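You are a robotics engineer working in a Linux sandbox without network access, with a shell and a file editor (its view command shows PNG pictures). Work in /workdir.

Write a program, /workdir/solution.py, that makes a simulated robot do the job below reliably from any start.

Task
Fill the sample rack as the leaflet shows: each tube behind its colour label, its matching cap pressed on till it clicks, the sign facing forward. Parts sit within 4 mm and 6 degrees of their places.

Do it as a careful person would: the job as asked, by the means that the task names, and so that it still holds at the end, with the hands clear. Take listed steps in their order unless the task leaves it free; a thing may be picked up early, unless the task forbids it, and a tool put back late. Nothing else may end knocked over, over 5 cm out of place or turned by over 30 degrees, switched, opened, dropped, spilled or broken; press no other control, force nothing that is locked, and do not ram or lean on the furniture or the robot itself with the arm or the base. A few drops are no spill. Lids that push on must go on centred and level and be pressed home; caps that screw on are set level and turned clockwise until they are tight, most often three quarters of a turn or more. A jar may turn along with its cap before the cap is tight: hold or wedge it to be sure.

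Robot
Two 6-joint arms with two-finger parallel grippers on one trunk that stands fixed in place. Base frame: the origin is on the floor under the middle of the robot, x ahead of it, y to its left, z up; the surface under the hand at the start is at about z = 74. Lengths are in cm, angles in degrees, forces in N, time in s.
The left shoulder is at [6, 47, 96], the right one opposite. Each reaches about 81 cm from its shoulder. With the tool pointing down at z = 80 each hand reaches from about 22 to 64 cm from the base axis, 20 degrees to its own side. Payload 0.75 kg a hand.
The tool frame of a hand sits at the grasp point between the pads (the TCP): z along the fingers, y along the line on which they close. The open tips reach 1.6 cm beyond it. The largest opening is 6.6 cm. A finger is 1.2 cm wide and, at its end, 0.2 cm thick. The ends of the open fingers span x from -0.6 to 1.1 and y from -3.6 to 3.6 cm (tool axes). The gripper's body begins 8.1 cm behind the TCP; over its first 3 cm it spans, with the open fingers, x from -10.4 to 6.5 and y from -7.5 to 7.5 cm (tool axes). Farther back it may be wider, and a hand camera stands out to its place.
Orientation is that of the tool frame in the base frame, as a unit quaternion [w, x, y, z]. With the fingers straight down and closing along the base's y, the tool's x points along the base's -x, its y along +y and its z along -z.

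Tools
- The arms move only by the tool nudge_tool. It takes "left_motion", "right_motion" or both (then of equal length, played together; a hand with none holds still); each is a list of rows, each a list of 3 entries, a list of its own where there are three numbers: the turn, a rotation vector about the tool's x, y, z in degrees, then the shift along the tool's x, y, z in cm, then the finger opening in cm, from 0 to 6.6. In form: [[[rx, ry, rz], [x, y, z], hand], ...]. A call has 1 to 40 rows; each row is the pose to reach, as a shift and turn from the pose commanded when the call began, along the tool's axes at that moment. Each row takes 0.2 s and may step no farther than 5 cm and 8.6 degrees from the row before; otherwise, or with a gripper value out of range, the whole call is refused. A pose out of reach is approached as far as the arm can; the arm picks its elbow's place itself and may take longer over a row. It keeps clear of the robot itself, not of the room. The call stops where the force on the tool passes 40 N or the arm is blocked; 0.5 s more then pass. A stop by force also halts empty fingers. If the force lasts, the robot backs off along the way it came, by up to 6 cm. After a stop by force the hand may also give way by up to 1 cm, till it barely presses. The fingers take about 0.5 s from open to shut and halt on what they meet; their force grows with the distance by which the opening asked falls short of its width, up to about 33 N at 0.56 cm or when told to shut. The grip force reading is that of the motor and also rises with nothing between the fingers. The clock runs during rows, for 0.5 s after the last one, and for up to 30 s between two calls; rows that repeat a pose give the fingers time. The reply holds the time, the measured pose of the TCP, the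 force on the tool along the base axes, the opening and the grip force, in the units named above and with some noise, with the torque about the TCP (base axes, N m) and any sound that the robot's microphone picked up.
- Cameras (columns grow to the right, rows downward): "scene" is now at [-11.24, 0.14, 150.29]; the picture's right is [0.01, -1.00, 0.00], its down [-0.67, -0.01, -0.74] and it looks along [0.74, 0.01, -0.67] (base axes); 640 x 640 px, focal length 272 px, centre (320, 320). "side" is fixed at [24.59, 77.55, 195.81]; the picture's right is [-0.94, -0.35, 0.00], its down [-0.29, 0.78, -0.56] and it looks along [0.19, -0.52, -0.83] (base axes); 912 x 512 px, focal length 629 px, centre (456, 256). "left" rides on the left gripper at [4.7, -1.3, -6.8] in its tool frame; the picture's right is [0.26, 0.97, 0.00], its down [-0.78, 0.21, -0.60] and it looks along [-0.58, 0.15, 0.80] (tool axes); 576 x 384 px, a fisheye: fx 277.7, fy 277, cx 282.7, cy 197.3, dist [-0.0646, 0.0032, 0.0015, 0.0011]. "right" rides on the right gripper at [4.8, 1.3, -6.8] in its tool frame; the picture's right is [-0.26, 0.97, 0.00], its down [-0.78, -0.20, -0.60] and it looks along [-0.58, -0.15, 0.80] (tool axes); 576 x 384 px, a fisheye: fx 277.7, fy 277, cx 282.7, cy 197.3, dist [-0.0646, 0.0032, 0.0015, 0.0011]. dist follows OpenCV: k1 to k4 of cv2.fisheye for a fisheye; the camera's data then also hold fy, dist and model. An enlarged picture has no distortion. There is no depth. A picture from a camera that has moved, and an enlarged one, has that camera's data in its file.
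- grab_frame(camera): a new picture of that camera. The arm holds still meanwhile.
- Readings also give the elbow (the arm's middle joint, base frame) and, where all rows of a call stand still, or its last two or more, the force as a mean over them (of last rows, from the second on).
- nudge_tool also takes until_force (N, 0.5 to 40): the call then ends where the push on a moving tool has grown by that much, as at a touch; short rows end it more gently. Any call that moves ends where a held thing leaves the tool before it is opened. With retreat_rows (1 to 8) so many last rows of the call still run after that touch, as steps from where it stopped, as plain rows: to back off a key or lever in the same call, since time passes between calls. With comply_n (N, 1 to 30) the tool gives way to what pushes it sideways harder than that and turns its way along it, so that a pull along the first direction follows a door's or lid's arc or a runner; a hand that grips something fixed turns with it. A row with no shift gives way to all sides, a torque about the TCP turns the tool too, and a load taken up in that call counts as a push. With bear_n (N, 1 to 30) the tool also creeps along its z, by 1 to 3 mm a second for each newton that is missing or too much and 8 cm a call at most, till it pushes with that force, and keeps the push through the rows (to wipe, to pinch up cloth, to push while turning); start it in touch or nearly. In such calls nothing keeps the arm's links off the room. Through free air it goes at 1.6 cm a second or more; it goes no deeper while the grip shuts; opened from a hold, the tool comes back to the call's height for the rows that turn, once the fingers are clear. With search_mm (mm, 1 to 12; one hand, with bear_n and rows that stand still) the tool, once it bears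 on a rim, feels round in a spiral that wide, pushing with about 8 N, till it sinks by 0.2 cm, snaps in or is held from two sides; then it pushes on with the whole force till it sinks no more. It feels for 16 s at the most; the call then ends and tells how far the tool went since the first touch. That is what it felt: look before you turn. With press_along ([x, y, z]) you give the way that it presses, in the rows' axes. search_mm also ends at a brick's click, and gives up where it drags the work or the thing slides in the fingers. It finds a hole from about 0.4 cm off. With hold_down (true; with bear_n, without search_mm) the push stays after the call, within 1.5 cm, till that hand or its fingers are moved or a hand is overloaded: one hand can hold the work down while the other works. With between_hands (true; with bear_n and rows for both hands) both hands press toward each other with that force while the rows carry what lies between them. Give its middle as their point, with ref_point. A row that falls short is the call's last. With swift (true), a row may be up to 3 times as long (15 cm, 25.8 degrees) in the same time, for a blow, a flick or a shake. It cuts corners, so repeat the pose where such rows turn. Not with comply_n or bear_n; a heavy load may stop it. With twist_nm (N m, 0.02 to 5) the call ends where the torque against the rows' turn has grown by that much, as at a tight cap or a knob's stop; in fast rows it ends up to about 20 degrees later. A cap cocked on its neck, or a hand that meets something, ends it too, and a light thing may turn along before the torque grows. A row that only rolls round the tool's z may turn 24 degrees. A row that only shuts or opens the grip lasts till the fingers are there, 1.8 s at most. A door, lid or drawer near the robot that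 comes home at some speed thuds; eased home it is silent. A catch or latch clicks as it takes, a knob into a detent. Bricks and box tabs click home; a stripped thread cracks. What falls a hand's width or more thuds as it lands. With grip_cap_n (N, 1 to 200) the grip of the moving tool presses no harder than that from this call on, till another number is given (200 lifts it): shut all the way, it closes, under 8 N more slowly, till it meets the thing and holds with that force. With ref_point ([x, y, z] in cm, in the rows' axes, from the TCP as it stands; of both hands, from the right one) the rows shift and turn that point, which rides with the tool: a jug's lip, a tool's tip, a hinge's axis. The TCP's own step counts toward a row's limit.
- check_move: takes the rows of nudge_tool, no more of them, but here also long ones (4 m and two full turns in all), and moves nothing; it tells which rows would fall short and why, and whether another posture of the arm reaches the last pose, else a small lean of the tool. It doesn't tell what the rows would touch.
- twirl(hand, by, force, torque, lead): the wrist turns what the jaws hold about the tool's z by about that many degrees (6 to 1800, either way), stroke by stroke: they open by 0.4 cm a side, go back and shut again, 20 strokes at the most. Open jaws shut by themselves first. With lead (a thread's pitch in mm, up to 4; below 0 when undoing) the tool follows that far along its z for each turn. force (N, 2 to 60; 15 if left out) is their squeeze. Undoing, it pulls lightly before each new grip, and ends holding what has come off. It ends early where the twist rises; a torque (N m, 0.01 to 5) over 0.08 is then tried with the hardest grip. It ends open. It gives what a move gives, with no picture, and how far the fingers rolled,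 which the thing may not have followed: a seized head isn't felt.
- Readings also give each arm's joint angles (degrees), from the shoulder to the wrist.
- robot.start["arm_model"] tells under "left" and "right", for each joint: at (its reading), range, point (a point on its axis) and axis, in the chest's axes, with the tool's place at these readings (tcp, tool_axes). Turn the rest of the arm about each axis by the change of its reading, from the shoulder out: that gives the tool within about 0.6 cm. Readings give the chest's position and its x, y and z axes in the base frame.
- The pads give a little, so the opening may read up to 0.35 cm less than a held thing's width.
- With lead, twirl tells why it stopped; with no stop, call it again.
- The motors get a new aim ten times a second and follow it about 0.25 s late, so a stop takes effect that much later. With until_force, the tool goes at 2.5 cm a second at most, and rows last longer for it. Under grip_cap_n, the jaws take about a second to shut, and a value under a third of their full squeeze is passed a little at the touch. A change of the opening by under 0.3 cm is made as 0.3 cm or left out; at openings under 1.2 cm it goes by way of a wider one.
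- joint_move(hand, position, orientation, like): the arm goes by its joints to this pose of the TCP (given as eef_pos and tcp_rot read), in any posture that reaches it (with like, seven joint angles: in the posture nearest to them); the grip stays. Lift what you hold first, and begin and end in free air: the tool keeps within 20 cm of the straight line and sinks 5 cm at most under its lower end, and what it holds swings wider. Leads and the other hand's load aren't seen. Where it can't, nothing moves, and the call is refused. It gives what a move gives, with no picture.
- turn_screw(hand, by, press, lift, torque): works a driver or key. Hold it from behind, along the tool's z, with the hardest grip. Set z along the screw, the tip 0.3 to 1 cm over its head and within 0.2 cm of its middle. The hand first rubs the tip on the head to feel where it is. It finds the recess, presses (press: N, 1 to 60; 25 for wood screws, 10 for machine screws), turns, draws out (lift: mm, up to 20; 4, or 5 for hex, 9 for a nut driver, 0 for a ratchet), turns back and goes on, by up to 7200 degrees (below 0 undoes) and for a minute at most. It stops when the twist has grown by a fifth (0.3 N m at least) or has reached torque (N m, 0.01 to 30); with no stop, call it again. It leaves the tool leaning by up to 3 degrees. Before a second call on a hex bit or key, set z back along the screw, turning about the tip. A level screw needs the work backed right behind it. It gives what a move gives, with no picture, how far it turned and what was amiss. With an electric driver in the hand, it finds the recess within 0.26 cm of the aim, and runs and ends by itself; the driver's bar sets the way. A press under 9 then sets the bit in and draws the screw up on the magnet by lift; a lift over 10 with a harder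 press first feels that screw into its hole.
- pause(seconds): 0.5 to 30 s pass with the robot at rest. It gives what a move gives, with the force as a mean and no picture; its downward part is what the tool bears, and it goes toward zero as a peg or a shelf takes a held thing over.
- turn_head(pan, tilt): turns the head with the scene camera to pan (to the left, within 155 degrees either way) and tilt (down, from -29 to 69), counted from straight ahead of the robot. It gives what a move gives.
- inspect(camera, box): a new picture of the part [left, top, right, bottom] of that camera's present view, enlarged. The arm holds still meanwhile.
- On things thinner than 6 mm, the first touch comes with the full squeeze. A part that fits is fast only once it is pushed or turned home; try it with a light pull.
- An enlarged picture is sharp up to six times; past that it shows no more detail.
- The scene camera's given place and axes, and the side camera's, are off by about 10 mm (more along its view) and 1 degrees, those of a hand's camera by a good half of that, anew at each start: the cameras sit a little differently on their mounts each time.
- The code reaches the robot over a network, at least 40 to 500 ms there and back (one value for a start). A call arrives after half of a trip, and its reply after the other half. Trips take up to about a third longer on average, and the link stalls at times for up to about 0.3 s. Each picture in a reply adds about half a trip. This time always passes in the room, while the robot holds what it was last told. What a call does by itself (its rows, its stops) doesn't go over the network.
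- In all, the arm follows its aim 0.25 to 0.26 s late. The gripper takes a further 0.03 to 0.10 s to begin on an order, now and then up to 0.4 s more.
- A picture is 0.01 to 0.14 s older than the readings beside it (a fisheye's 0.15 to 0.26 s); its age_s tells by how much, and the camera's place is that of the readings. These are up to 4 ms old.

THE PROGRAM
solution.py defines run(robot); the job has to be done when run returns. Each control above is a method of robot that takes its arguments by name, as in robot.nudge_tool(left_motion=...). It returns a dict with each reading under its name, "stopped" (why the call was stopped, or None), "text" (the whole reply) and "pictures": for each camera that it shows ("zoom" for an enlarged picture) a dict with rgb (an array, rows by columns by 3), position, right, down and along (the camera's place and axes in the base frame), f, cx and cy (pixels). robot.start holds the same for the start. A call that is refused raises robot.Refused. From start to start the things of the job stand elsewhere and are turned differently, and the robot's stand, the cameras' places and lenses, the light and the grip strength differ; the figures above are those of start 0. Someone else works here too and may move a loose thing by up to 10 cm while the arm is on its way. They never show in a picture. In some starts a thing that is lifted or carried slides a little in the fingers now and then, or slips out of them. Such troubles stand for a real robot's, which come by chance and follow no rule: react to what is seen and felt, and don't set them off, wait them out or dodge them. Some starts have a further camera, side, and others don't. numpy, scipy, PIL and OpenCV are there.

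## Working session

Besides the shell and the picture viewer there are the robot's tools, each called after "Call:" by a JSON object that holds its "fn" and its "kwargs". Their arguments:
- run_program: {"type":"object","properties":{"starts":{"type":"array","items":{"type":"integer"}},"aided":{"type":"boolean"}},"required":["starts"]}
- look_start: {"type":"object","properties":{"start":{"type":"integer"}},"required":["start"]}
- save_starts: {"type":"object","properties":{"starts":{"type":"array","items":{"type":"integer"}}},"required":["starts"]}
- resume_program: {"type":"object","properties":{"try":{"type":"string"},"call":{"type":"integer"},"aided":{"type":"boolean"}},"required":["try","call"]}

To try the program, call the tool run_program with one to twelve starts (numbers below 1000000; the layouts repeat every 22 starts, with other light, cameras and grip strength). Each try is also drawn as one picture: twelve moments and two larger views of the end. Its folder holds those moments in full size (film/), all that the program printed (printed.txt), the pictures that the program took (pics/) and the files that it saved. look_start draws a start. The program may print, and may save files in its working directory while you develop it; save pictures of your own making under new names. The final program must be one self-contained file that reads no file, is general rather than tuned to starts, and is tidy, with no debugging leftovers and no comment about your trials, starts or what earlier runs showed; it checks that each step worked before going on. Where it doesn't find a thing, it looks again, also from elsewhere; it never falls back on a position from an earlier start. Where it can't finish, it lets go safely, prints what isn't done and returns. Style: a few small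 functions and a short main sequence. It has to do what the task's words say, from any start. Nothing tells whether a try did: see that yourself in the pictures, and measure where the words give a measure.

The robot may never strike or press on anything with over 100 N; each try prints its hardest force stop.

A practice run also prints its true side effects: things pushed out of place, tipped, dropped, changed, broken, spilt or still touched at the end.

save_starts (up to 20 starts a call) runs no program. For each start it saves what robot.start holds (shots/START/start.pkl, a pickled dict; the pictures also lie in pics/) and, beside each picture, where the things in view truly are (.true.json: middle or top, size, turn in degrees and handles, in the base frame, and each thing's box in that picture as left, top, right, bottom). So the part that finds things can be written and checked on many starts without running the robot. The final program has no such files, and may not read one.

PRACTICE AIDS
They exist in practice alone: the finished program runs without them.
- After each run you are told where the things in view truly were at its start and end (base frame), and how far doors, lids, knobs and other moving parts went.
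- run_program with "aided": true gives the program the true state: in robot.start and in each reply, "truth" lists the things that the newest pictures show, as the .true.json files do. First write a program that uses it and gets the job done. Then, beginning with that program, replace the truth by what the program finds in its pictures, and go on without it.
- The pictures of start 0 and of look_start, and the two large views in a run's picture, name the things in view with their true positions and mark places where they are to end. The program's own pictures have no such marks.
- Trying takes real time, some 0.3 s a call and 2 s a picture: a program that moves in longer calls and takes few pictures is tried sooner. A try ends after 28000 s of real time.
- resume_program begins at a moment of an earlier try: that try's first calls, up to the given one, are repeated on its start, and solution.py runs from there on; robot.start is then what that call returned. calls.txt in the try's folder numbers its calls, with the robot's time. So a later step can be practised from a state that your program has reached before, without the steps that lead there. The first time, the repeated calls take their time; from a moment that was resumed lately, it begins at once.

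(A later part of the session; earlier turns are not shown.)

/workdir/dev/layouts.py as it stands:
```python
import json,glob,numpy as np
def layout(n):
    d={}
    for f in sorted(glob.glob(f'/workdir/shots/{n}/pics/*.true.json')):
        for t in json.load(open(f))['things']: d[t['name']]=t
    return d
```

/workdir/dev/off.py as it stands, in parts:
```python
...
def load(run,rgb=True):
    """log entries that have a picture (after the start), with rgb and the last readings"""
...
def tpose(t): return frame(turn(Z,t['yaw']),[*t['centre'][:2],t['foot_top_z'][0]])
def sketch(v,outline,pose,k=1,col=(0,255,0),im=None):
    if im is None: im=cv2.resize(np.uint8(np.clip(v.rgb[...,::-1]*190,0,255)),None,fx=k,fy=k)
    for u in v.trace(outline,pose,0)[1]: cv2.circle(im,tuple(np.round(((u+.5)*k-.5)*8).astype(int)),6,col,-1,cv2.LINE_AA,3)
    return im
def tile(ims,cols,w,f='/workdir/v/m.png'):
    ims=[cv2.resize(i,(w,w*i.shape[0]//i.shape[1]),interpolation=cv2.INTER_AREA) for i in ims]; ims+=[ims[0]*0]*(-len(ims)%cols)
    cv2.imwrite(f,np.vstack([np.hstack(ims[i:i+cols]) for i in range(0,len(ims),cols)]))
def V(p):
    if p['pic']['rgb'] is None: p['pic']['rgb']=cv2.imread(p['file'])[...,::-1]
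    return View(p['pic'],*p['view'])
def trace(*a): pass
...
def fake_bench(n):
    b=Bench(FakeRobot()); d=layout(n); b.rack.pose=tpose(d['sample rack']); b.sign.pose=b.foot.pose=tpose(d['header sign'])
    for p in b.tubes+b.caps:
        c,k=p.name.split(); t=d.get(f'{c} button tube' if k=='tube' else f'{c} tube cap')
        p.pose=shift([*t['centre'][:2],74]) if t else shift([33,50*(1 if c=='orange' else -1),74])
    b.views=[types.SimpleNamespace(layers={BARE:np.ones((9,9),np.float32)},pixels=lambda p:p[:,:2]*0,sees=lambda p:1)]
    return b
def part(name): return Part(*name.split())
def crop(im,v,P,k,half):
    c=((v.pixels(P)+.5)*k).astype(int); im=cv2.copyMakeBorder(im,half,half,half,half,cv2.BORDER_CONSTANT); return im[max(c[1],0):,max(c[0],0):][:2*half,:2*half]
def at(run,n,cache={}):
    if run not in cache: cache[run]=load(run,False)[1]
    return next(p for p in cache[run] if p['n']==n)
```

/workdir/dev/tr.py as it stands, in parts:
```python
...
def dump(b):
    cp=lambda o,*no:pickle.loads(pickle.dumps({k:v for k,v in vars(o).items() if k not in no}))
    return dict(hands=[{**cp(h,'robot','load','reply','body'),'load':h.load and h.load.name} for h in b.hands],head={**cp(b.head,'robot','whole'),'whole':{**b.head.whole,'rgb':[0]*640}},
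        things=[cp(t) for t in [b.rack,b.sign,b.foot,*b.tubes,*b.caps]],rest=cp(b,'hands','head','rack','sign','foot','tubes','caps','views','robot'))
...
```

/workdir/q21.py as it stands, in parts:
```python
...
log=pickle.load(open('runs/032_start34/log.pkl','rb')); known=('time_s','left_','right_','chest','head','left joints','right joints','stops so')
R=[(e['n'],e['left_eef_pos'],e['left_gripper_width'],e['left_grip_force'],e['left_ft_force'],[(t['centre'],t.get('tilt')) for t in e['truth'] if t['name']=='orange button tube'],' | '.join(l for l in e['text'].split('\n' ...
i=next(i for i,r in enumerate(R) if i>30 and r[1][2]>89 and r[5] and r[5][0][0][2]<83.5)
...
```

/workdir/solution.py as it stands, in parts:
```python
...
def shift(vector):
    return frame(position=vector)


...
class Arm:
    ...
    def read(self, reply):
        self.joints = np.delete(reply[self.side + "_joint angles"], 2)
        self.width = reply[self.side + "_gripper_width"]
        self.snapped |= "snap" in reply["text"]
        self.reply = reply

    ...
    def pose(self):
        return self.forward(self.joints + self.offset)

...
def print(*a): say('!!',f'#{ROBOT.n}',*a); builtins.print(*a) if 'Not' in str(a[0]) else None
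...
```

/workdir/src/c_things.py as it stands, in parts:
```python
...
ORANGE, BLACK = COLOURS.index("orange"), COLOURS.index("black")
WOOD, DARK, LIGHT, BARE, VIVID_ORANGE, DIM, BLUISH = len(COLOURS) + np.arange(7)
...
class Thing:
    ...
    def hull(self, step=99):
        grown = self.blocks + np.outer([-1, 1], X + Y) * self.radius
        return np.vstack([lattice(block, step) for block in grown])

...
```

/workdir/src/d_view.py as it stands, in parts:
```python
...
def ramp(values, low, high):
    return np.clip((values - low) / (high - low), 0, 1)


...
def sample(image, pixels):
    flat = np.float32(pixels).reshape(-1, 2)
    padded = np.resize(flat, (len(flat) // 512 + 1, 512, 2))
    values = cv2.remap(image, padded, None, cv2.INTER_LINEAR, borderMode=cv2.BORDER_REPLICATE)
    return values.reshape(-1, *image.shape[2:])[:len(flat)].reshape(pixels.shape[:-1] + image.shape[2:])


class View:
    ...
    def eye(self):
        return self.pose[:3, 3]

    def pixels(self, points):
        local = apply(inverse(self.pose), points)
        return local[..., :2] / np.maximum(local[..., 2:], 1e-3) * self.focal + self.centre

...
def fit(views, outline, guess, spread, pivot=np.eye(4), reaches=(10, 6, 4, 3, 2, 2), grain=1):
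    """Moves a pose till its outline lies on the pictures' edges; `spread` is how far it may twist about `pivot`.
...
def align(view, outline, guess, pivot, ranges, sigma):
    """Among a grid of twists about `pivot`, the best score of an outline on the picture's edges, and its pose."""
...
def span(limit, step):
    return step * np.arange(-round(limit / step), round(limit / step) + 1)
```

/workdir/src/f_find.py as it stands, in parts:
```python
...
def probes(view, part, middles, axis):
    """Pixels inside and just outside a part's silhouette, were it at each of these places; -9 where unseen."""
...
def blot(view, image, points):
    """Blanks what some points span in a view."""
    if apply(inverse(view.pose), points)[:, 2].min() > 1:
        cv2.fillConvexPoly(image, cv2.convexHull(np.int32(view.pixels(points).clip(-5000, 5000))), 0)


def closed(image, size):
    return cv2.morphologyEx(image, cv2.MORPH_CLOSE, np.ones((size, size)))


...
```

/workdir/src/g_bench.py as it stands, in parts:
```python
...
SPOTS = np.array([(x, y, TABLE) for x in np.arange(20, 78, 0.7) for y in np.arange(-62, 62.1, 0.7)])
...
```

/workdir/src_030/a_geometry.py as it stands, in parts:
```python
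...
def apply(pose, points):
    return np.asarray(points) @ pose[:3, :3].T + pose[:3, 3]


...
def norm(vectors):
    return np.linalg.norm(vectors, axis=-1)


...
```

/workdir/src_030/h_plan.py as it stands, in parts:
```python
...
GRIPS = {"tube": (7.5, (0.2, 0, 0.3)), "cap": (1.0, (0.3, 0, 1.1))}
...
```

```bash
cd /workdir && cat dev/off.py dev/sub.py q25.py q18.py res.py
```

```text
import sys,pickle,types,glob,json,time,warnings; sys.path.insert(0,'/workdir/dev'); warnings.simplefilter('ignore')
from layouts import layout
exec(''.join(open(f).read() for f in sorted(glob.glob('/workdir/src/*.py'))))
np.set_printoptions(precision=2,suppress=True,linewidth=220)
_r=types.SimpleNamespace(start=pickle.load(open('/workdir/shots/0/start.pkl','rb')))
L,R=Arm(_r,'left'),Arm(_r,'right')
def about(p,R): return shift(p)@frame(R)@shift(-np.array(p))
def load(run,rgb=True):
    """log entries that have a picture (after the start), with rgb and the last readings"""
    run=run if '/' in run else '/workdir/runs/'+run
    log=pickle.load(open(run+'/log.pkl','rb')); files=[f for f in sorted(glob.glob(run+'/pics/*.png'),key=lambda f:int(f.split('/')[-1].split('_')[0])) if '/000_' not in f]
    out=[]; last=log[0]; truth={}
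    for e in log:
        if 'left_eef_pos' in e: last=e
        truth={**truth,**{t['name']:t for t in e.get('truth',[])}}
        if e['n'] and e['pictures']:
            f=files[len(out)]; p=dict(next(iter(e['pictures'].values()))); p['rgb']=cv2.imread(f)[...,::-1] if rgb else None
            out.append(dict(pic=p,camera=e['kw'].get('camera'),call=e['call'],box=e['kw'].get('box'),reply=last,truth=truth,n=e['n'],file=f,view=e.get('view'),note=e.get('note')))
    return log,out
def tpose(t): return frame(turn(Z,t['yaw']),[*t['centre'][:2],t['foot_top_z'][0]])
def sketch(v,outline,pose,k=1,col=(0,255,0),im=None):
    if im is None: im=cv2.resize(np.uint8(np.clip(v.rgb[...,::-1]*190,0,255)),None,fx=k,fy=k)
    for u in v.trace(outline,pose,0)[1]: cv2.circle(im,tuple(np.round(((u+.5)*k-.5)*8).astype(int)),6,col,-1,cv2.LINE_AA,3)
    return im
def tile(ims,cols,w,f='/workdir/v/m.png'):
    ims=[cv2.resize(i,(w,w*i.shape[0]//i.shape[1]),interpolation=cv2.INTER_AREA) for i in ims]; ims+=[ims[0]*0]*(-len(ims)%cols)
    cv2.imwrite(f,np.vstack([np.hstack(ims[i:i+cols]) for i in range(0,len(ims),cols)]))
def V(p):
    if p['pic']['rgb'] is None: p['pic']['rgb']=cv2.imread(p['file'])[...,::-1]
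    return View(p['pic'],*p['view'])
def trace(*a): pass
class FakeRobot:
    start=_r.start
    def turn_head(s,**k): pass
    def grab_frame(s,**k): return {'pictures':{'scene':None}}
def fake_bench(n):
    b=Bench(FakeRobot()); d=layout(n); b.rack.pose=tpose(d['sample rack']); b.sign.pose=b.foot.pose=tpose(d['header sign'])
    for p in b.tubes+b.caps:
        c,k=p.name.split(); t=d.get(f'{c} button tube' if k=='tube' else f'{c} tube cap')
        p.pose=shift([*t['centre'][:2],74]) if t else shift([33,50*(1 if c=='orange' else -1),74])
    b.views=[types.SimpleNamespace(layers={BARE:np.ones((9,9),np.float32)},pixels=lambda p:p[:,:2]*0,sees=lambda p:1)]
    return b
def part(name): return Part(*name.split())
def crop(im,v,P,k,half):
    c=((v.pixels(P)+.5)*k).astype(int); im=cv2.copyMakeBorder(im,half,half,half,half,cv2.BORDER_CONSTANT); return im[max(c[1],0):,max(c[0],0):][:2*half,:2*half]
def at(run,n,cache={}):
    if run not in cache: cache[run]=load(run,False)[1]
    return next(p for p in cache[run] if p['n']==n)
def sub(f,*pairs):
    f='/workdir/'+f; s=open(f).read()
    for a,b in zip(pairs[::2],pairs[1::2]):
        assert s.count(a)==1,(f,a,s.count(a))
        s=s.replace(a,b)
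    open(f,'w').write(s)
exec(open('dev/off.py').read())
from multiprocessing import Pool
import re
def loc(v,Q,pose):
    s0,guess=align(v,Q.outline,pose,np.eye(4),[0,0,0,span(1.5,.25),span(1.5,.25),0],3)
    return fit([v],Q.outline,guess,[0,0,0,1,1,0],reaches=(6,4,3,2,2),grain=2)[:2]
def job(r):
    log,P=load(r,False); out=[]; last=None
    for p in P:
        name=None
        if p['note'] and p['note'][0]=='locate':
            if last!=p['note'][1]: name,pose=p['note'][1:3]
            last=p['note'][1]
        else: last=None
        if r.endswith('47') and p['n'] in(484,498): name,pose='black tube',shift([56.8,30.2,74])
        if name:
            v=V(p); Q=part(name); sp=SPOTS[norm(SPOTS-pose[:3,3])<2.5]
            e=evidence(v,Q,probes(v,Q,sp+Q.height/2*Z,Z),[]).max(); a,s=loc(v,Q,pose)
            f=max(loc(v,Q,shift(d)@pose)[1] for d in([4,0,0],[-4,0,0],[0,4,0],[0,-4,0]))
            out.append((name,e,s,f,angle(v.eye-pose[:3,3]-5*Z,Z),r[9:],p['n'],norm((a-pose)[:3,3])))
    return out
R=sum(Pool(2).map(job,sorted(glob.glob('runs/036_start*'))),[]); pickle.dump(R,open('picks.pkl','wb'))
print(len(R))
for key in(1,2,-3):
    print(key); [print('  %s ev %.2f sup %.2f false %.2f view %.0f %s#%d d %.2f'%r) for r in sorted(R,key=lambda r:r[abs(key)]*np.sign(key))[:7]]
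exec(open('dev/off.py').read())
from multiprocessing import Pool
KK,RA,RB=eval(sys.argv[2]) if len(sys.argv)>2 else (0,0,0)
S=pickle.load(open('surveys.pkl','rb')); names=sys.argv[1].split(',')
def job(s):
    b=fake_bench(int(s['run'][9:])%22); b.rack.pose=s['rack']; views=[V(p) for p in s['pics']]; res=[]
    for Q in b.tubes+b.caps:
        c,k=Q.name.split(); t=s['truth'].get(f'{c} button tube' if k=='tube' else f'{c} tube cap')
        if t: Q.pose=shift([*t['centre'][:2],t['foot_top_z'][0]])
        Q.known=t and t['foot_top_z'][0]<74.3 and not t.get('tilt')
    for Q in b.tubes+b.caps:
        if not Q.known or not (names==['all'] or Q.name.split()[0] in names): continue
        alike=[apply(t.pose,t.hull()) for t in b.things(Q) if t in (b.rack,b.foot,b.tubes[Q.layer])]
        sc=sum(evidence(v,Q,probes(v,Q,SPOTS+Q.height/2*Z,Z),alike) for v in views); sc=sc-9*(b.rack.distance(SPOTS+Z)<0.8); d=norm(SPOTS-Q.pose[:3,3])
        res.append((Q.name,sc[d<2].max(),sc[d>6].max(),SPOTS[d>6][sc[d>6].argmax()][:2],s['run'],s['n']))
    return res
R=sum(Pool(2).map(job,S),[])
for nm in sorted({r[0] for r in R}):
    rr=[r for r in R if r[0]==nm]; print(nm,len(rr),'true min %.2f'%min(r[1] for r in rr),'false max %.2f'%max(r[2] for r in rr),*['| %.2f/%.2f %s %s#%d'%(r[1],r[2],r[3].round(0),r[4][9:],r[5]) for r in sorted(rr,key=lambda r:r[1]-r[2])[:4]])
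"""python res.py RUN CALL [extra.py]: builds a solution.py that goes on from that step"""
import sys,pickle,os,base64,zlib
log=pickle.load(open(f'/workdir/runs/{sys.argv[1]}/log.pkl','rb'))
S=next(e['state'] for e in log if e['n']==int(sys.argv[2]) and 'state' in e)
open('/tmp/state.py','w').write(f"import base64,zlib\nSTATE=pickle.loads(zlib.decompress(base64.b64decode({base64.b64encode(zlib.compress(pickle.dumps(S)))!r})))\n")
os.system('/workdir/mk.sh dev/tr.py /tmp/state.py '+' '.join(sys.argv[3:]))
```

```bash
cd /workdir && cp -r src src_036 && cat > final.sh <<'EOF'
#!/bin/sh
cd /workdir; cat src/*.py | grep -v '^\s*trace(' > solution.py; python -m py_compile solution.py; cp solution.py final_last.py
awk 'length>120{c++} END{print NR" lines, "c+0" over 120"}' solution.py
EOF
chmod +x final.sh && ./final.sh && python -c "import pyflakes" 2>&1 | tail -1
cat > q26.py <<'EOF'
exec(open('dev/off.py').read())
R=pickle.load(open('picks.pkl','rb'))
B=[r for r in R if r[0].startswith('black')]
ims=[]
for r in sorted(B,key=lambda r:(r[0],r[1]))[::-1]:
    print('%s ev %.2f sup %.2f false %.2f view %.0f %s#%d'%r[:7])
T=sorted([r for r in B if r[0]=='black tube'],key=lambda r:r[1])[:12]
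for r in T:
    p=at('036_start'+r[5],r[6]); v=V(p); pose=p['note'][2] if p['note'] else shift([56.8,30.2,74])
    im=cv2.resize(np.uint8(np.clip(v.rgb[...,::-1]*190,0,255)),None,fx=1,fy=1)
    ims.append(crop(im,v,pose[:3,3]+5*Z,1,130))
tile(ims,4,260)
EOF
timeout 500 python q26.py
```

```text
1479 lines, 12 over 120
ModuleNotFoundError: No module named 'pyflakes'
black tube ev 0.22 sup 0.48 false 0.35 view 20 start27#443
black tube ev 0.20 sup 0.63 false 0.58 view 21 start45#543
black tube ev 0.15 sup 0.72 false 0.55 view 24 start49#483
black tube ev 0.13 sup 0.80 false 0.53 view 19 start48#615
black tube ev 0.11 sup 0.70 false 0.20 view 19 start44#577
black tube ev 0.09 sup 0.83 false 0.47 view 24 start36#451
black tube ev 0.04 sup 0.58 false 0.55 view 19 start37#531
black tube ev 0.04 sup 0.71 false 0.34 view 22 start50#483
black tube ev 0.03 sup 0.78 false 0.58 view 22 start46#579
black tube ev -0.01 sup 0.73 false 0.47 view 19 start34#523
black tube ev -0.04 sup 0.50 false 0.42 view 18 start42#604
black tube ev -0.21 sup 0.54 false 0.19 view 20 start47#498
black tube ev -0.23 sup 0.42 false 0.27 view 17 start47#484
black cap ev 0.94 sup 1.00 false 0.09 view 19 start44#132
black cap ev 0.93 sup 1.00 false 0.09 view 20 start45#662
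black cap ev 0.92 sup 1.00 false 0.14 view 22 start37#657
black cap ev 0.90 sup 1.00 false 0.09 view 22 start49#597
black cap ev 0.87 sup 1.00 false 0.08 view 21 start50#598
black cap ev 0.84 sup 1.00 false 0.08 view 22 start36#569
black cap ev 0.83 sup 1.00 false 0.09 view 17 start42#187
black cap ev 0.82 sup 0.97 false 0.17 view 21 start37#167
black cap ev 0.81 sup 1.00 false 0.06 view 21 start50#106
black cap ev 0.81 sup 1.00 false 0.09 view 21 start27#556
black cap ev 0.78 sup 1.00 false 0.09 view 27 start48#211
black cap ev 0.68 sup 0.97 false 0.09 view 24 start46#690
black cap ev 0.64 sup 0.88 false 0.09 view 23 start48#732
black cap ev 0.64 sup 0.85 false 0.11 view 21 start44#707
black cap ev 0.60 sup 0.92 false 0.19 view 18 start42#720
black cap ev 0.41 sup 0.94 false 0.08 view 19 start34#644Traceback (most recent call last):
  File "/workdir/q26.py", line 9, in <module>
    p=at('036_start'+r[5],r[6]); v=V(p); pose=p['note'][2] if p['note'] else shift([56.8,30.2,74])
  File "<string>", line 47, in at
  File "<string>", line 11, in load
FileNotFoundError: [Errno 2] No such file or directory: '/workdir/runs/036_startstart47/log.pkl'
```

View /workdir/v/m.png

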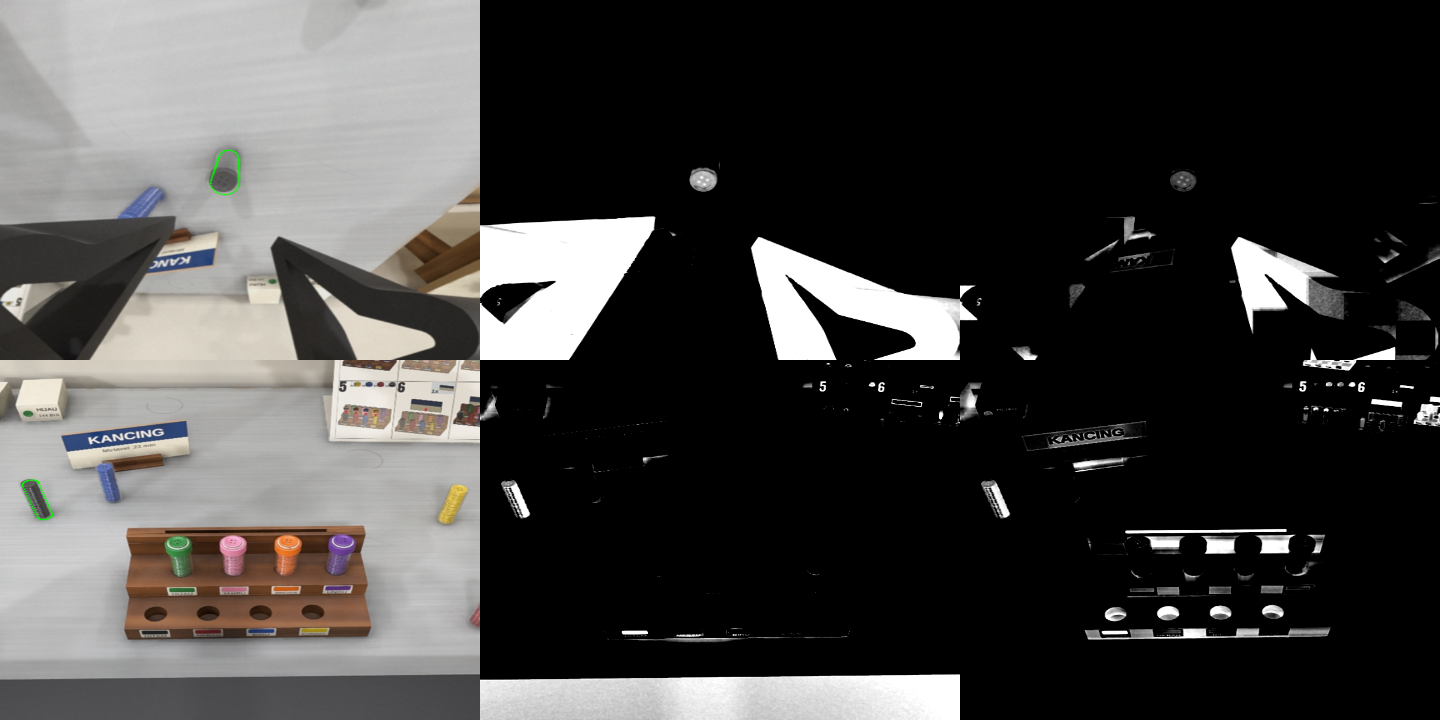

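```bash
cd /workdir && sed -i "s/'036_start'+r\[5\]/'036_'+r[5]/; /^for r in sorted(B/,+1d" q26.py && timeout 500 python q26.py
```

```text
(no output)
```

View /workdir/v/m.png

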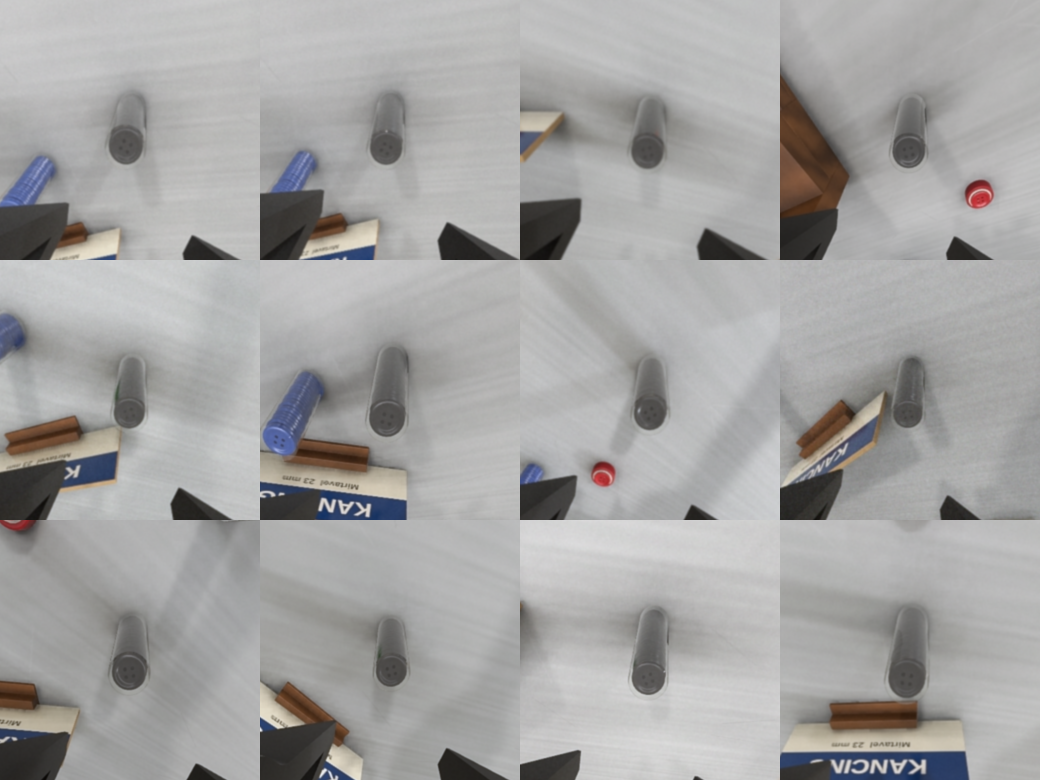

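```bash
cd /workdir && cat > q27.py <<'EOF'
exec(open('dev/off.py').read())
from multiprocessing import Pool
def ev2(view,part,pixels,others,lo,hi,r0,r1,size):
    value=view.rgb.max(2)
    colour=np.minimum(ramp(view.layers[BLACK],lo,hi),ramp(value/(closed(value,size)+1e-3),r0,r1))
    colour=closed(colour,5)
    for points in others: blot(view,colour,points)
    seen,shown=pixels[...,0]>0,sample(colour,pixels)
    inside=((shown[:10]-sample(view.layers[BARE]*(1-colour),pixels[:10]))*seen[:10]).mean(0)
    return inside-1.5*(shown[10:]*seen[10:]).mean(0)
VAR=[(.25,.65,.6,.35,45),(0,.3,.85,.6,45),(0,.3,.85,.6,75),(0,.2,.85,.65,75),(0,.4,.8,.55,75)]
def job(r):
    log,P=load(r,False); out=[]; last=None; rack=None
    for p in P:
        name=None
        if p['note'] and p['note'][0]=='locate':
            if last!=p['note'][1]: name=p['note'][1]
            last=p['note'][1]
        else: last=None
        if r.endswith('47') and p['n'] in(484,498): name='black tube'
        if not name: continue
        v=V(p); T=p['truth']; b=fake_bench(int(r.split('start')[1])%22); b.rack.pose=tpose(T['sample rack']); b.sign.pose=b.foot.pose=tpose(T['header sign'])
        b.tubes[BLACK].pose=tpose(T['black button tube'])
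        for Q,t in((b.tubes[BLACK],T['black button tube']),(b.caps[BLACK],T['black tube cap'])):
            if t['foot_top_z'][0]>74.3: continue
            alike=[apply(x.pose,x.hull()) for x in (b.rack,b.foot,b.tubes[BLACK]) if x is not Q]
            px=probes(v,Q,SPOTS+Q.height/2*Z,Z); d=norm(SPOTS[:,:2]-t['centre'][:2]); seen=(px[:,d.argmin(),0]>0).mean()
            row=[]
            for k in VAR:
                sc=ev2(v,Q,px,alike,*k); row.append((sc[d<1.5].max(),sc[d>5].max()))
            out.append((Q.name,name==Q.name,seen,row,r[9:],p['n']))
    return out
R=sum(Pool(2).map(job,sorted(glob.glob('runs/036_start*'))),[]); pickle.dump(R,open('blk.pkl','wb'))
for nm in('black tube','black cap'):
    for i,k in enumerate(VAR):
        rr=[r for r in R if r[0]==nm]; tg=[r[3][i][0] for r in rr if r[1]]; ot=[r[3][i][0] for r in rr if not r[1] and r[2]>0]
        f=sorted(rr,key=lambda r:r[3][i][0]-r[3][i][1])[:3]
        print(nm,k,'target min %.2f med %.2f'%(min(tg),np.median(tg)),'others min %.2f'%min(ot),'false max %.2f'%max(r[3][i][1] for r in rr),[(r[4],r[5],np.round(r[3][i],2).tolist()) for r in f])
EOF
time timeout 560 python q27.py
```

```text
black tube (0.25, 0.65, 0.6, 0.35, 45) target min -0.23 med 0.04 others min -0.35 false max 0.79 [('start27', 296, [0.0, 0.699999988079071]), ('start47', 484, [-0.23000000417232513, 0.30000001192092896]), ('start47', 498, [-0.20999999344348907, 0.28999999165534973])]
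black tube (0, 0.3, 0.85, 0.6, 45) target min 0.30 med 0.70 others min 0.00 false max 0.95 [('start27', 296, [0.0, 0.949999988079071]), ('start46', 160, [0.0, 0.8700000047683716]), ('start49', 338, [0.0, 0.5699999928474426])]
black tube (0, 0.3, 0.85, 0.6, 75) target min 0.35 med 0.82 others min 0.00 false max 0.98 [('start27', 296, [0.0, 0.9800000190734863]), ('start46', 160, [0.0, 0.8899999856948853]), ('start49', 338, [0.0, 0.6000000238418579])]
black tube (0, 0.2, 0.85, 0.65, 75) target min 0.44 med 0.89 others min 0.00 false max 1.00 [('start27', 296, [0.0, 1.0]), ('start46', 160, [0.0, 1.0]), ('start49', 338, [0.0, 0.6499999761581421])]
black tube (0, 0.4, 0.8, 0.55, 75) target min 0.32 med 0.75 others min 0.00 false max 0.93 [('start27', 296, [0.0, 0.9300000071525574]), ('start46', 160, [0.0, 0.7599999904632568]), ('start49', 338, [0.0, 0.49000000953674316])]
black cap (0.25, 0.65, 0.6, 0.35, 45) target min 0.41 med 0.82 others min 0.00 false max 0.81 [('start42', 379, [0.0, 0.699999988079071]), ('start42', 474, [0.0, 0.699999988079071]), ('start44', 434, [0.0, 0.699999988079071])]
black cap (0, 0.3, 0.85, 0.6, 45) target min 0.82 med 0.95 others min 0.00 false max 0.86 [('start42', 379, [0.0, 0.8600000143051147]), ('start42', 544, [0.0, 0.7200000286102295]), ('start49', 396, [0.0, 0.7200000286102295])]
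black cap (0, 0.3, 0.85, 0.6, 75) target min 0.84 med 0.94 others min 0.00 false max 0.86 [('start42', 379, [0.0, 0.8600000143051147]), ('start48', 382, [0.0, 0.7699999809265137]), ('start49', 396, [0.0, 0.7300000190734863])]
black cap (0, 0.2, 0.85, 0.65, 75) target min 0.84 med 0.97 others min 0.00 false max 0.92 [('start48', 382, [0.0, 0.9200000166893005]), ('start42', 379, [0.0, 0.8999999761581421]), ('start42', 544, [0.0, 0.8399999737739563])]
black cap (0, 0.4, 0.8, 0.55, 75) target min 0.83 med 0.97 others min 0.00 false max 0.81 [('start42', 379, [0.0, 0.8100000023841858]), ('start34', 492, [0.0, 0.699999988079071]), ('start42', 474, [0.0, 0.699999988079071])]
real	0m33.309s
user	1m3.926s
sys	0m0.687s
```

```bash
cd /workdir && grep -n '^!!' runs/036_start48/out.txt | cut -c1-200; n=$(grep -n '^!!' runs/036_start48/out.txt | grep -i 'force\|stop\|block' | head -1 | cut -d: -f1); sed -n "$((n-6)),$((n+8))p" runs/036_start48/out.txt | cut -c1-200; cat > q28.py <<'EOF'
exec(open('dev/off.py').read())
# when do things get moved by someone, and where is the hand then?
for r in sorted(glob.glob('runs/03[0-6]_start*')):
    try: log=pickle.load(open(r+'/log.pkl','rb'))
    except Exception: continue
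    T={}; last=log[0]; step=None
    for e in log:
        if 'left_eef_pos' in e: prev,last=last,e
        for t in e.get('truth',[]):
            o=T.get(t['name'])
            if o and t['foot_top_z'][0]<74.6 and o[0]['foot_top_z'][0]<74.6 and norm(np.subtract(t['centre'],o[0]['centre'])[:2])>2 and min(last['left_gripper_width'],last['right_gripper_width'])>5 and e['n']-o[1]<4:
                d=[norm(np.subtract(last[s+'_eef_pos'],o[0]['centre'])) for s in('left','right')]; s=('left','right')[np.argmin(d)]
                print(r[5:],'#',o[1],e['n'],t['name'],o[0]['centre'],t['centre'],'yaw',o[0]['yaw'],t['yaw'],'hand',s,last[s+'_eef_pos'],'d %.1f'%min(d))
            T[t['name']]=(t,e['n'])
EOF
timeout 300 python q28.py | cut -c1-200 | head -50
```

```text
14:!! #87 the left arm stopped in row 8 (left hand): the force on the tool passed its limit at 44 N (the readings are from after the stop); the commanded pose is now the measured one
393:!! #899 The rack is filled.
#64 locate orange tube [40.49 17.45] moved [-0.02 0.09] sup 1.00 vs true [-0.71 0.45]
#68 hold l orange tube tilt 14 w 2.55 fit [-0.77 0.05 -0.02] sup 0.94 gain 0.0 true-mine [0.60 -0.70 0.03] tilt 1 vs 0
#72 hold l orange tube tilt 14 w 2.54 fit [-0.95 0.02 -0.05] sup 0.98 gain 0.0 true-mine [0.75 0.17 -0.11] tilt 0 vs 0
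#82 survey 3 rack [61.68 14.73] 2.1 true [62.20 14.30] 2
#84 locate blue tube [42.61 24.10] moved [-0.49 0.00] sup 1.00 vs true [-0.69 0.40]
#86 locate blue tube [42.55 24.11] moved [-0.06 0.01] sup 0.68 vs true [-0.75 0.41]
!! #87 the left arm stopped in row 8 (left hand): the force on the tool passed its limit at 44 N (the readings are from after the stop); the commanded pose is now the measured one
#93 == set_up_rack play [0.32 -0.23 -0.13 0.21] [0.23 0.02 -0.07 0.29]
#95 track [0.19]
#95 search 0.9879807692307693
#97 survey 3 rack [53.05 14.48] 4.4 true [53.60 14.10] 4
#99 locate purple tube [41.72 -4.57] moved [0.02 0.03] sup 0.85 vs true [-0.68 0.33]
#101 locate purple tube [41.78 -4.52] moved [0.06 0.05] sup 0.90 vs true [-0.62 0.38]
#104 hold r purple tube tilt 14 w 2.54 fit [-0.57 0.02 0.04] sup 0.77 gain 0.2 true-mine [0.13 -0.70 0.03] tilt 0 vs 0
#109 hold r purple tube tilt 14 w 2.54 fit [-4.59 -0.03 -1.17] sup 0.84 gain 1.6 true-mine [0.32 -0.33 0.10] tilt 0 vs 0
036_start48 # 83 84 sample rack [60.6, 14.2, 79.9] [58.5, 14.2, 79.9] yaw 2.0 3.0 hand left [43.04, 23.59, 90.48] d 22.5
036_start48 # 84 85 sample rack [58.5, 14.2, 79.9] [53.6, 14.1, 79.9] yaw 3.0 4.0 hand left [43.35, 23.73, 86.37] d 19.0
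```

```bash
cd /workdir && grep -H '^!!' runs/03[0-6]_start*/out.txt | grep -v 'rack is filled' | sed 's#runs/##; s#/out.txt##' | cut -c1-120 | awk '{k=$1; c[k]++; if(c[k]<=3) print}' | head -60; ls runs | tail -50 | tr '\n' ' '
```

```text
030_start27:!! #731 the sign is not to be seen
030_start34:!! #342 the orange tube has slid in the fingers
030_start34:!! #365 the orange tube is not where it was
030_start34:!! #378 the orange tube is not where it was
030_start36:!! #141 the fingers missed the rack's hole
030_start36:!! #157 the fingers missed the rack's hole
030_start36:!! #176 the fingers missed the rack's hole
030_start37:!! #85 the black tube is out of reach
030_start37:!! #92 the black tube is out of reach
030_start37:!! #99 the black tube is out of reach
030_start39:!! #91 the yellow cap is not where it was
030_start42:!! #185 the black cap has been moved
030_start42:!! #240 the rack is not where it was
030_start42:!! #251 the rack is not where it was
036_start36:!! #102 the green cap is not where it was
036_start47:!! #484 the black tube has been moved
036_start47:!! #498 the black tube has been moved
036_start47:!! #518 the black tube has been moved
036_start48:!! #87 the left arm stopped in row 8 (left hand): the force on the tool passed its limit at 44 N (the readin
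022_start16 022_start5 023_start0 023_start11 023_start16 023_start3 023_start5 023_start8 024_start16 025_start16 026_start16 027_start16 028_start16 029_start23 029_start24 029_start25 029_start26 029_start28 029_start30 029_start31 029_start32 030_start27 030_start33 030_start34 030_start35 030_start36 030_start37 030_start38 030_start39 030_start40 030_start41 030_start42 030_start43 031_start34 032_start34 033_start34 034_start34 035_start34 036_start27 036_start34 036_start36 036_start37 036_start42 036_start44 036_start45 036_start46 036_start47 036_start48 036_start49 036_start50 
```

```bash
cd /workdir && cat > q29.py <<'EOF'
exec(open('q27.py').read().split('VAR=')[0])
ims=[]
for r,n,nm in(('27',296,'tube'),('46',160,'tube'),('49',338,'tube'),('42',379,'cap'),('48',382,'cap'),('49',396,'cap')):
    p=at('036_start'+r,n); v=V(p); T=p['truth']; b=fake_bench(int(r)%22); b.rack.pose=tpose(T['sample rack']); b.sign.pose=b.foot.pose=tpose(T['header sign']); b.tubes[BLACK].pose=tpose(T['black button tube'])
    Q=(b.tubes if nm=='tube' else b.caps)[BLACK]
    alike=[apply(x.pose,x.hull()) for x in (b.rack,b.foot,b.tubes[BLACK]) if x is not Q]
    sc=ev2(v,Q,probes(v,Q,SPOTS+Q.height/2*Z,Z),alike,0,.3,.85,.6,75); print(r,n,SPOTS[sc.argmax()],sc.max())
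    ims.append(sketch(v,Q.outline,shift(SPOTS[sc.argmax()])))
tile(ims,3,480)
EOF
timeout 300 python q29.py
```

```text
27 296 [ 48.  -38.2  74. ] 0.97841597
46 160 [ 37.5 -47.3  74. ] 0.8925279
49 338 [ 48.  -38.2  74. ] 0.59617764
42 379 [ 77.4 -41.   74. ] 0.8594576
48 382 [59.2 36.7 74. ] 0.7653845
49 396 [68.3 15.7 74. ] 0.72957194
```

View /workdir/v/m.png

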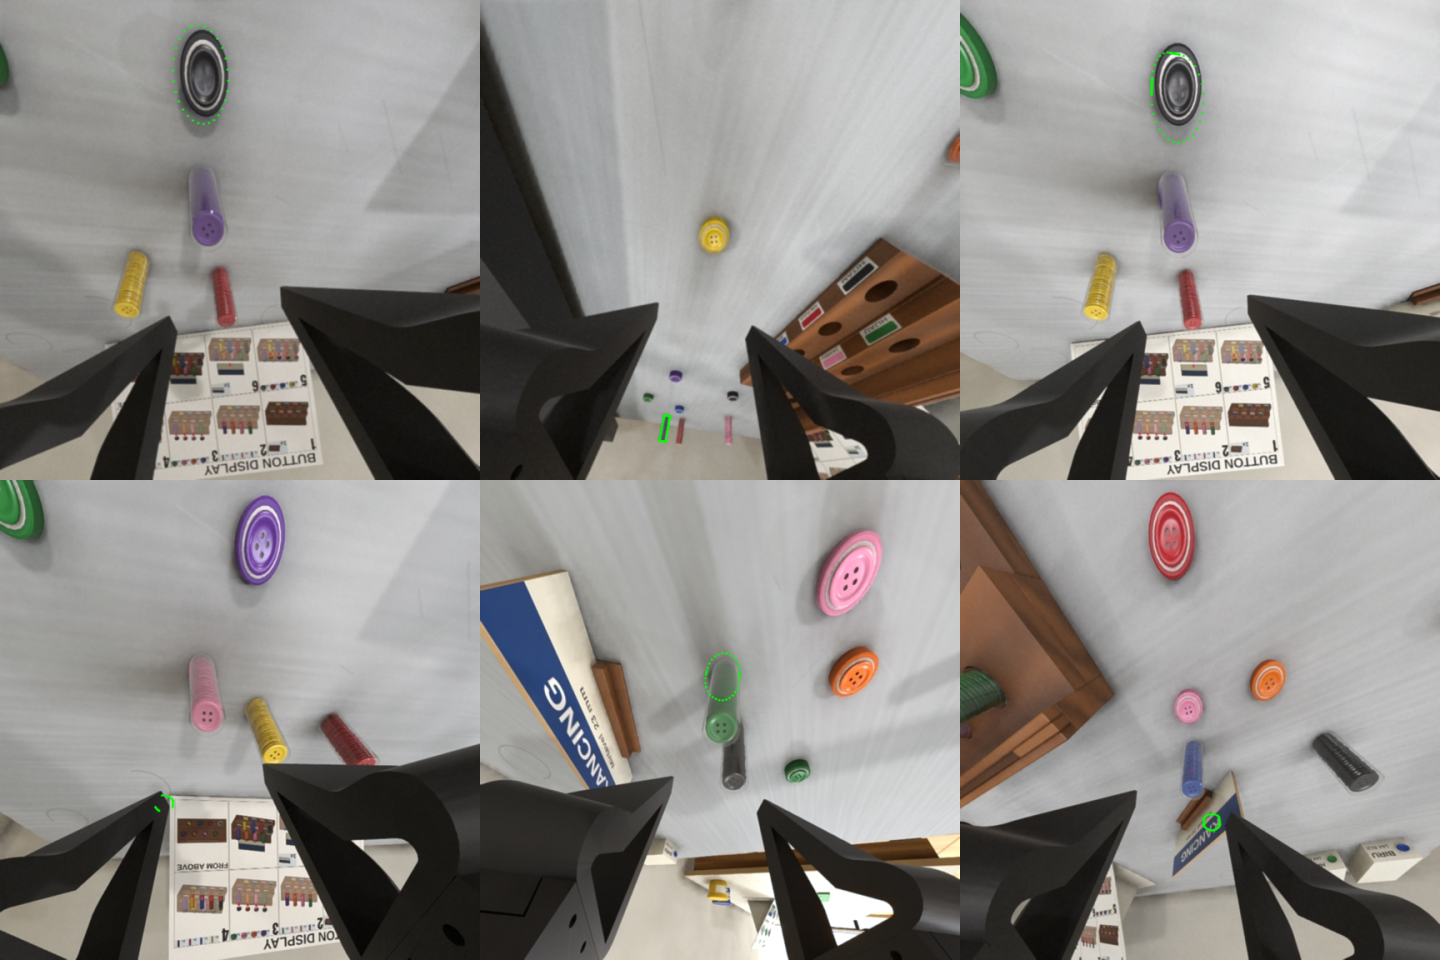

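```bash
cd /workdir && grep -h 'locate black tube' runs/036_start*/out.txt | cut -c1-110 | head -40; cat > q30.py <<'EOF'
exec(open('dev/off.py').read())
from multiprocessing import Pool
def loc(v,Q,pose):
    s0,guess=align(v,Q.outline,pose,np.eye(4),[0,0,0,span(1.5,.25),span(1.5,.25),0],3)
    return fit([v],Q.outline,guess,[0,0,0,1,1,0],reaches=(6,4,3,2,2),grain=2)[:2]
def job(r):
    log,P=load(r,False); out=[]; last=None
    for p in P:
        if not(p['note'] and p['note'][0]=='locate' and p['note'][1].startswith('black')): last=None; continue
        v=V(p); Q=part(p['note'][1]); pose=p['note'][2]; row=[]
        h,s,val=cv2.split(cv2.cvtColor(v.rgb,cv2.COLOR_RGB2HSV))
        for lo,hi in((.75,.2),(.85,.3),(.9,.35),(.9,.2)):
            v.layers[BLACK]=ramp(val,lo,hi)*ramp(s,.26,.16)
            a,sup=loc(v,Q,shift([.4,-.4,0])@pose); f=max(loc(v,Q,shift(d)@pose)[1] for d in([6,0,0],[0,6,0],[0,-6,0]))
            row.append((sup,f,norm((a-pose)[:3,3])))
        out.append((Q.name,last is not None,row)); last=1
    return out
R=sum(Pool(2).map(job,sorted(glob.glob('runs/036_start*'))),[])
for nm in('black tube','black cap'):
  for second in(0,1):
    A=np.array([r[2] for r in R if r[0]==nm and r[1]==second]); print(nm,second,len(A),'sup min',A[...,0].min(0),'med',np.median(A[...,0],0),'false max',A[...,1].max(0),'d max',A[...,2].max(0))
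EOF
timeout 560 python q30.py
```

```text
#443 locate black tube [58.87 34.04] moved [-0.33 0.14] sup 0.48 vs true [0.67 -0.66]
#445 locate black tube [58.91 34.03] moved [0.04 -0.01] sup 0.78 vs true [0.71 -0.67]
#523 locate black tube [39.61 23.02] moved [0.01 0.32] sup 0.73 vs true [-0.59 0.42]
#525 locate black tube [39.59 23.02] moved [-0.02 -0.01] sup 0.90 vs true [-0.61 0.42]
#451 locate black tube [58.30 44.77] moved [-0.20 0.37] sup 0.83 vs true [0.30 -0.13]
#453 locate black tube [58.30 44.64] moved [0.00 -0.13] sup 0.85 vs true [0.30 -0.26]
#531 locate black tube [39.10 44.58] moved [-1.20 -0.52] sup 0.58 vs true [-0.10 0.38]
#533 locate black tube [39.13 44.66] moved [0.03 0.08] sup 0.73 vs true [-0.07 0.46]
#604 locate black tube [56.85 43.80] moved [-0.25 0.10] sup 0.50 vs true [0.35 -0.10]
#606 locate black tube [56.74 43.81] moved [-0.11 0.01] sup 0.51 vs true [0.24 -0.09]
#577 locate black tube [53.66 50.54] moved [0.06 -0.16] sup 0.68 vs true [-0.94 0.24]
#579 locate black tube [53.71 50.57] moved [0.05 0.03] sup 0.95 vs true [-0.89 0.27]
#543 locate black tube [59.73 34.04] moved [-0.17 0.14] sup 0.63 vs true [0.83 -0.96]
#545 locate black tube [59.69 34.05] moved [-0.04 0.01] sup 0.92 vs true [0.79 -0.95]
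#579 locate black tube [52.71 49.43] moved [-0.19 0.13] sup 0.78 vs true [0.51 -0.17]
#581 locate black tube [52.72 49.45] moved [0.02 0.02] sup 1.00 vs true [0.52 -0.15]
#615 locate black tube [59.92 42.20] moved [0.02 -0.10] sup 0.80 vs true [-0.58 0.10]
#617 locate black tube [59.80 42.31] moved [-0.12 0.11] sup 0.62 vs true [-0.70 0.21]
#483 locate black tube [58.88 33.91] moved [-0.32 0.01] sup 0.68 vs true [0.68 -0.79]
#485 locate black tube [58.81 33.98] moved [-0.07 0.07] sup 1.00 vs true [0.61 -0.72]
#483 locate black tube [61.61 27.34] moved [0.31 -0.26] sup 0.71 vs true [-0.09 -0.16]
#485 locate black tube [61.38 27.36] moved [-0.23 0.02] sup 0.86 vs true [-0.32 -0.14]
black tube 0 11 sup min [0.48 0.53 0.53 0.42] med [0.7  0.73 0.73 0.63] false max [0.31 0.34 0.34 0.34] d max [0.01 0.04 0.05 0.06]
black tube 1 11 sup min [0.51 0.77 0.77 0.67] med [0.86 0.95 0.93 0.83] false max [0.35 0.39 0.39 0.43] d max [0.   0.11 0.08 0.06]
black cap 0 16 sup min [0.85 0.82 0.69 0.69] med [1.   0.99 0.93 1.  ] false max [0.34 0.37 0.35 0.3 ] d max [0.   0.07 0.66 0.66]
black cap 1 16 sup min [0.71 0.78 0.72 0.68] med [0.89 0.87 0.84 0.89] false max [0.3  0.3  0.45 0.4 ] d max [0.01 0.03 0.05 0.02]
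```

```bash
cd /workdir && cat > q31.py <<'EOF'
exec(open('dev/off.py').read())
from multiprocessing import Pool
def job(r):
    log,P=load(r,False); out=[]
    for p in P:
        n=p['note']
        if not(n and n[0] in('hold','seated') and n[1].startswith('black')): continue
        v=V(p); Q=part(n[1]); row=[]
        h,s,val=cv2.split(cv2.cvtColor(v.rgb,cv2.COLOR_RGB2HSV))
        for lo,hi in((.75,.2),(.85,.3),(.85,.2)):
            v.layers[BLACK]=ramp(val,lo,hi)*ramp(s,.26,.16)
            if n[0]=='hold':
                first=v.hand@n[2]; pinch=shift(GRIPS[Q.kind][0]*Z); turns=span(8,1) if Q.kind=='tube' else 0
                un=align(v,Q.outline,first,pinch,[0,span(1,1),0,0,0,span(.1,.1)],3)[0]
                score,guess=align(v,Q.outline,first,pinch,[0,turns,0,0,0,span(1.3,.1)-.9],3)
                pose,sup,_=fit([v],Q.outline,guess,[0,2.5,0,.15,0,.3],pinch,(5,4,3,2,2,2),2)
                row.append((sup,score-un,norm((pose-n[3])[:3,3])))
            else:
                pose,sup,_=fit([v],Q.outline,n[2],[0,0,0,.3,.3,.3],reaches=(5,3,2,2),grain=2); row.append((sup,0,norm((pose-n[2])[:3,3])))
        out.append((n[0],Q.name,row))
    return out
R=sum(Pool(2).map(job,sorted(glob.glob('runs/036_start*'))),[])
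for nm in('black tube','black cap'):
  for k in('hold','seated'):
    A=np.array([r[2] for r in R if r[1]==nm and r[0]==k]); print(nm,k,len(A),'sup min',A[...,0].min(0),'med',np.median(A[...,0],0),'gain max',A[...,1].max(0),'d med',np.median(A[...,2],0),'max',A[...,2].max(0))
EOF
timeout 560 python q31.py
```

```text
black tube hold 11 sup min [0.63 0.57 0.53] med [0.77 0.77 0.74] gain max [3.71 4.3  3.98] d med [0.   0.02 0.02] max [0.   1.43 1.46]
black tube seated 38 sup min [0. 0. 0.] med [0. 0. 0.] gain max [0. 0. 0.] d med [0. 0. 0.] max [0.13 0.12 0.12]
black cap hold 21 sup min [0.57 0.44 0.53] med [0.76 0.78 0.72] gain max [0.04 0.   0.  ] d med [0.02 0.03 0.02] max [0.07 0.16 0.11]
black cap seated 11 sup min [0.66 0.66 0.63] med [0.77 0.75 0.8 ] gain max [0. 0. 0.] d med [0.02 0.04 0.02] max [0.03 0.06 0.04]
```

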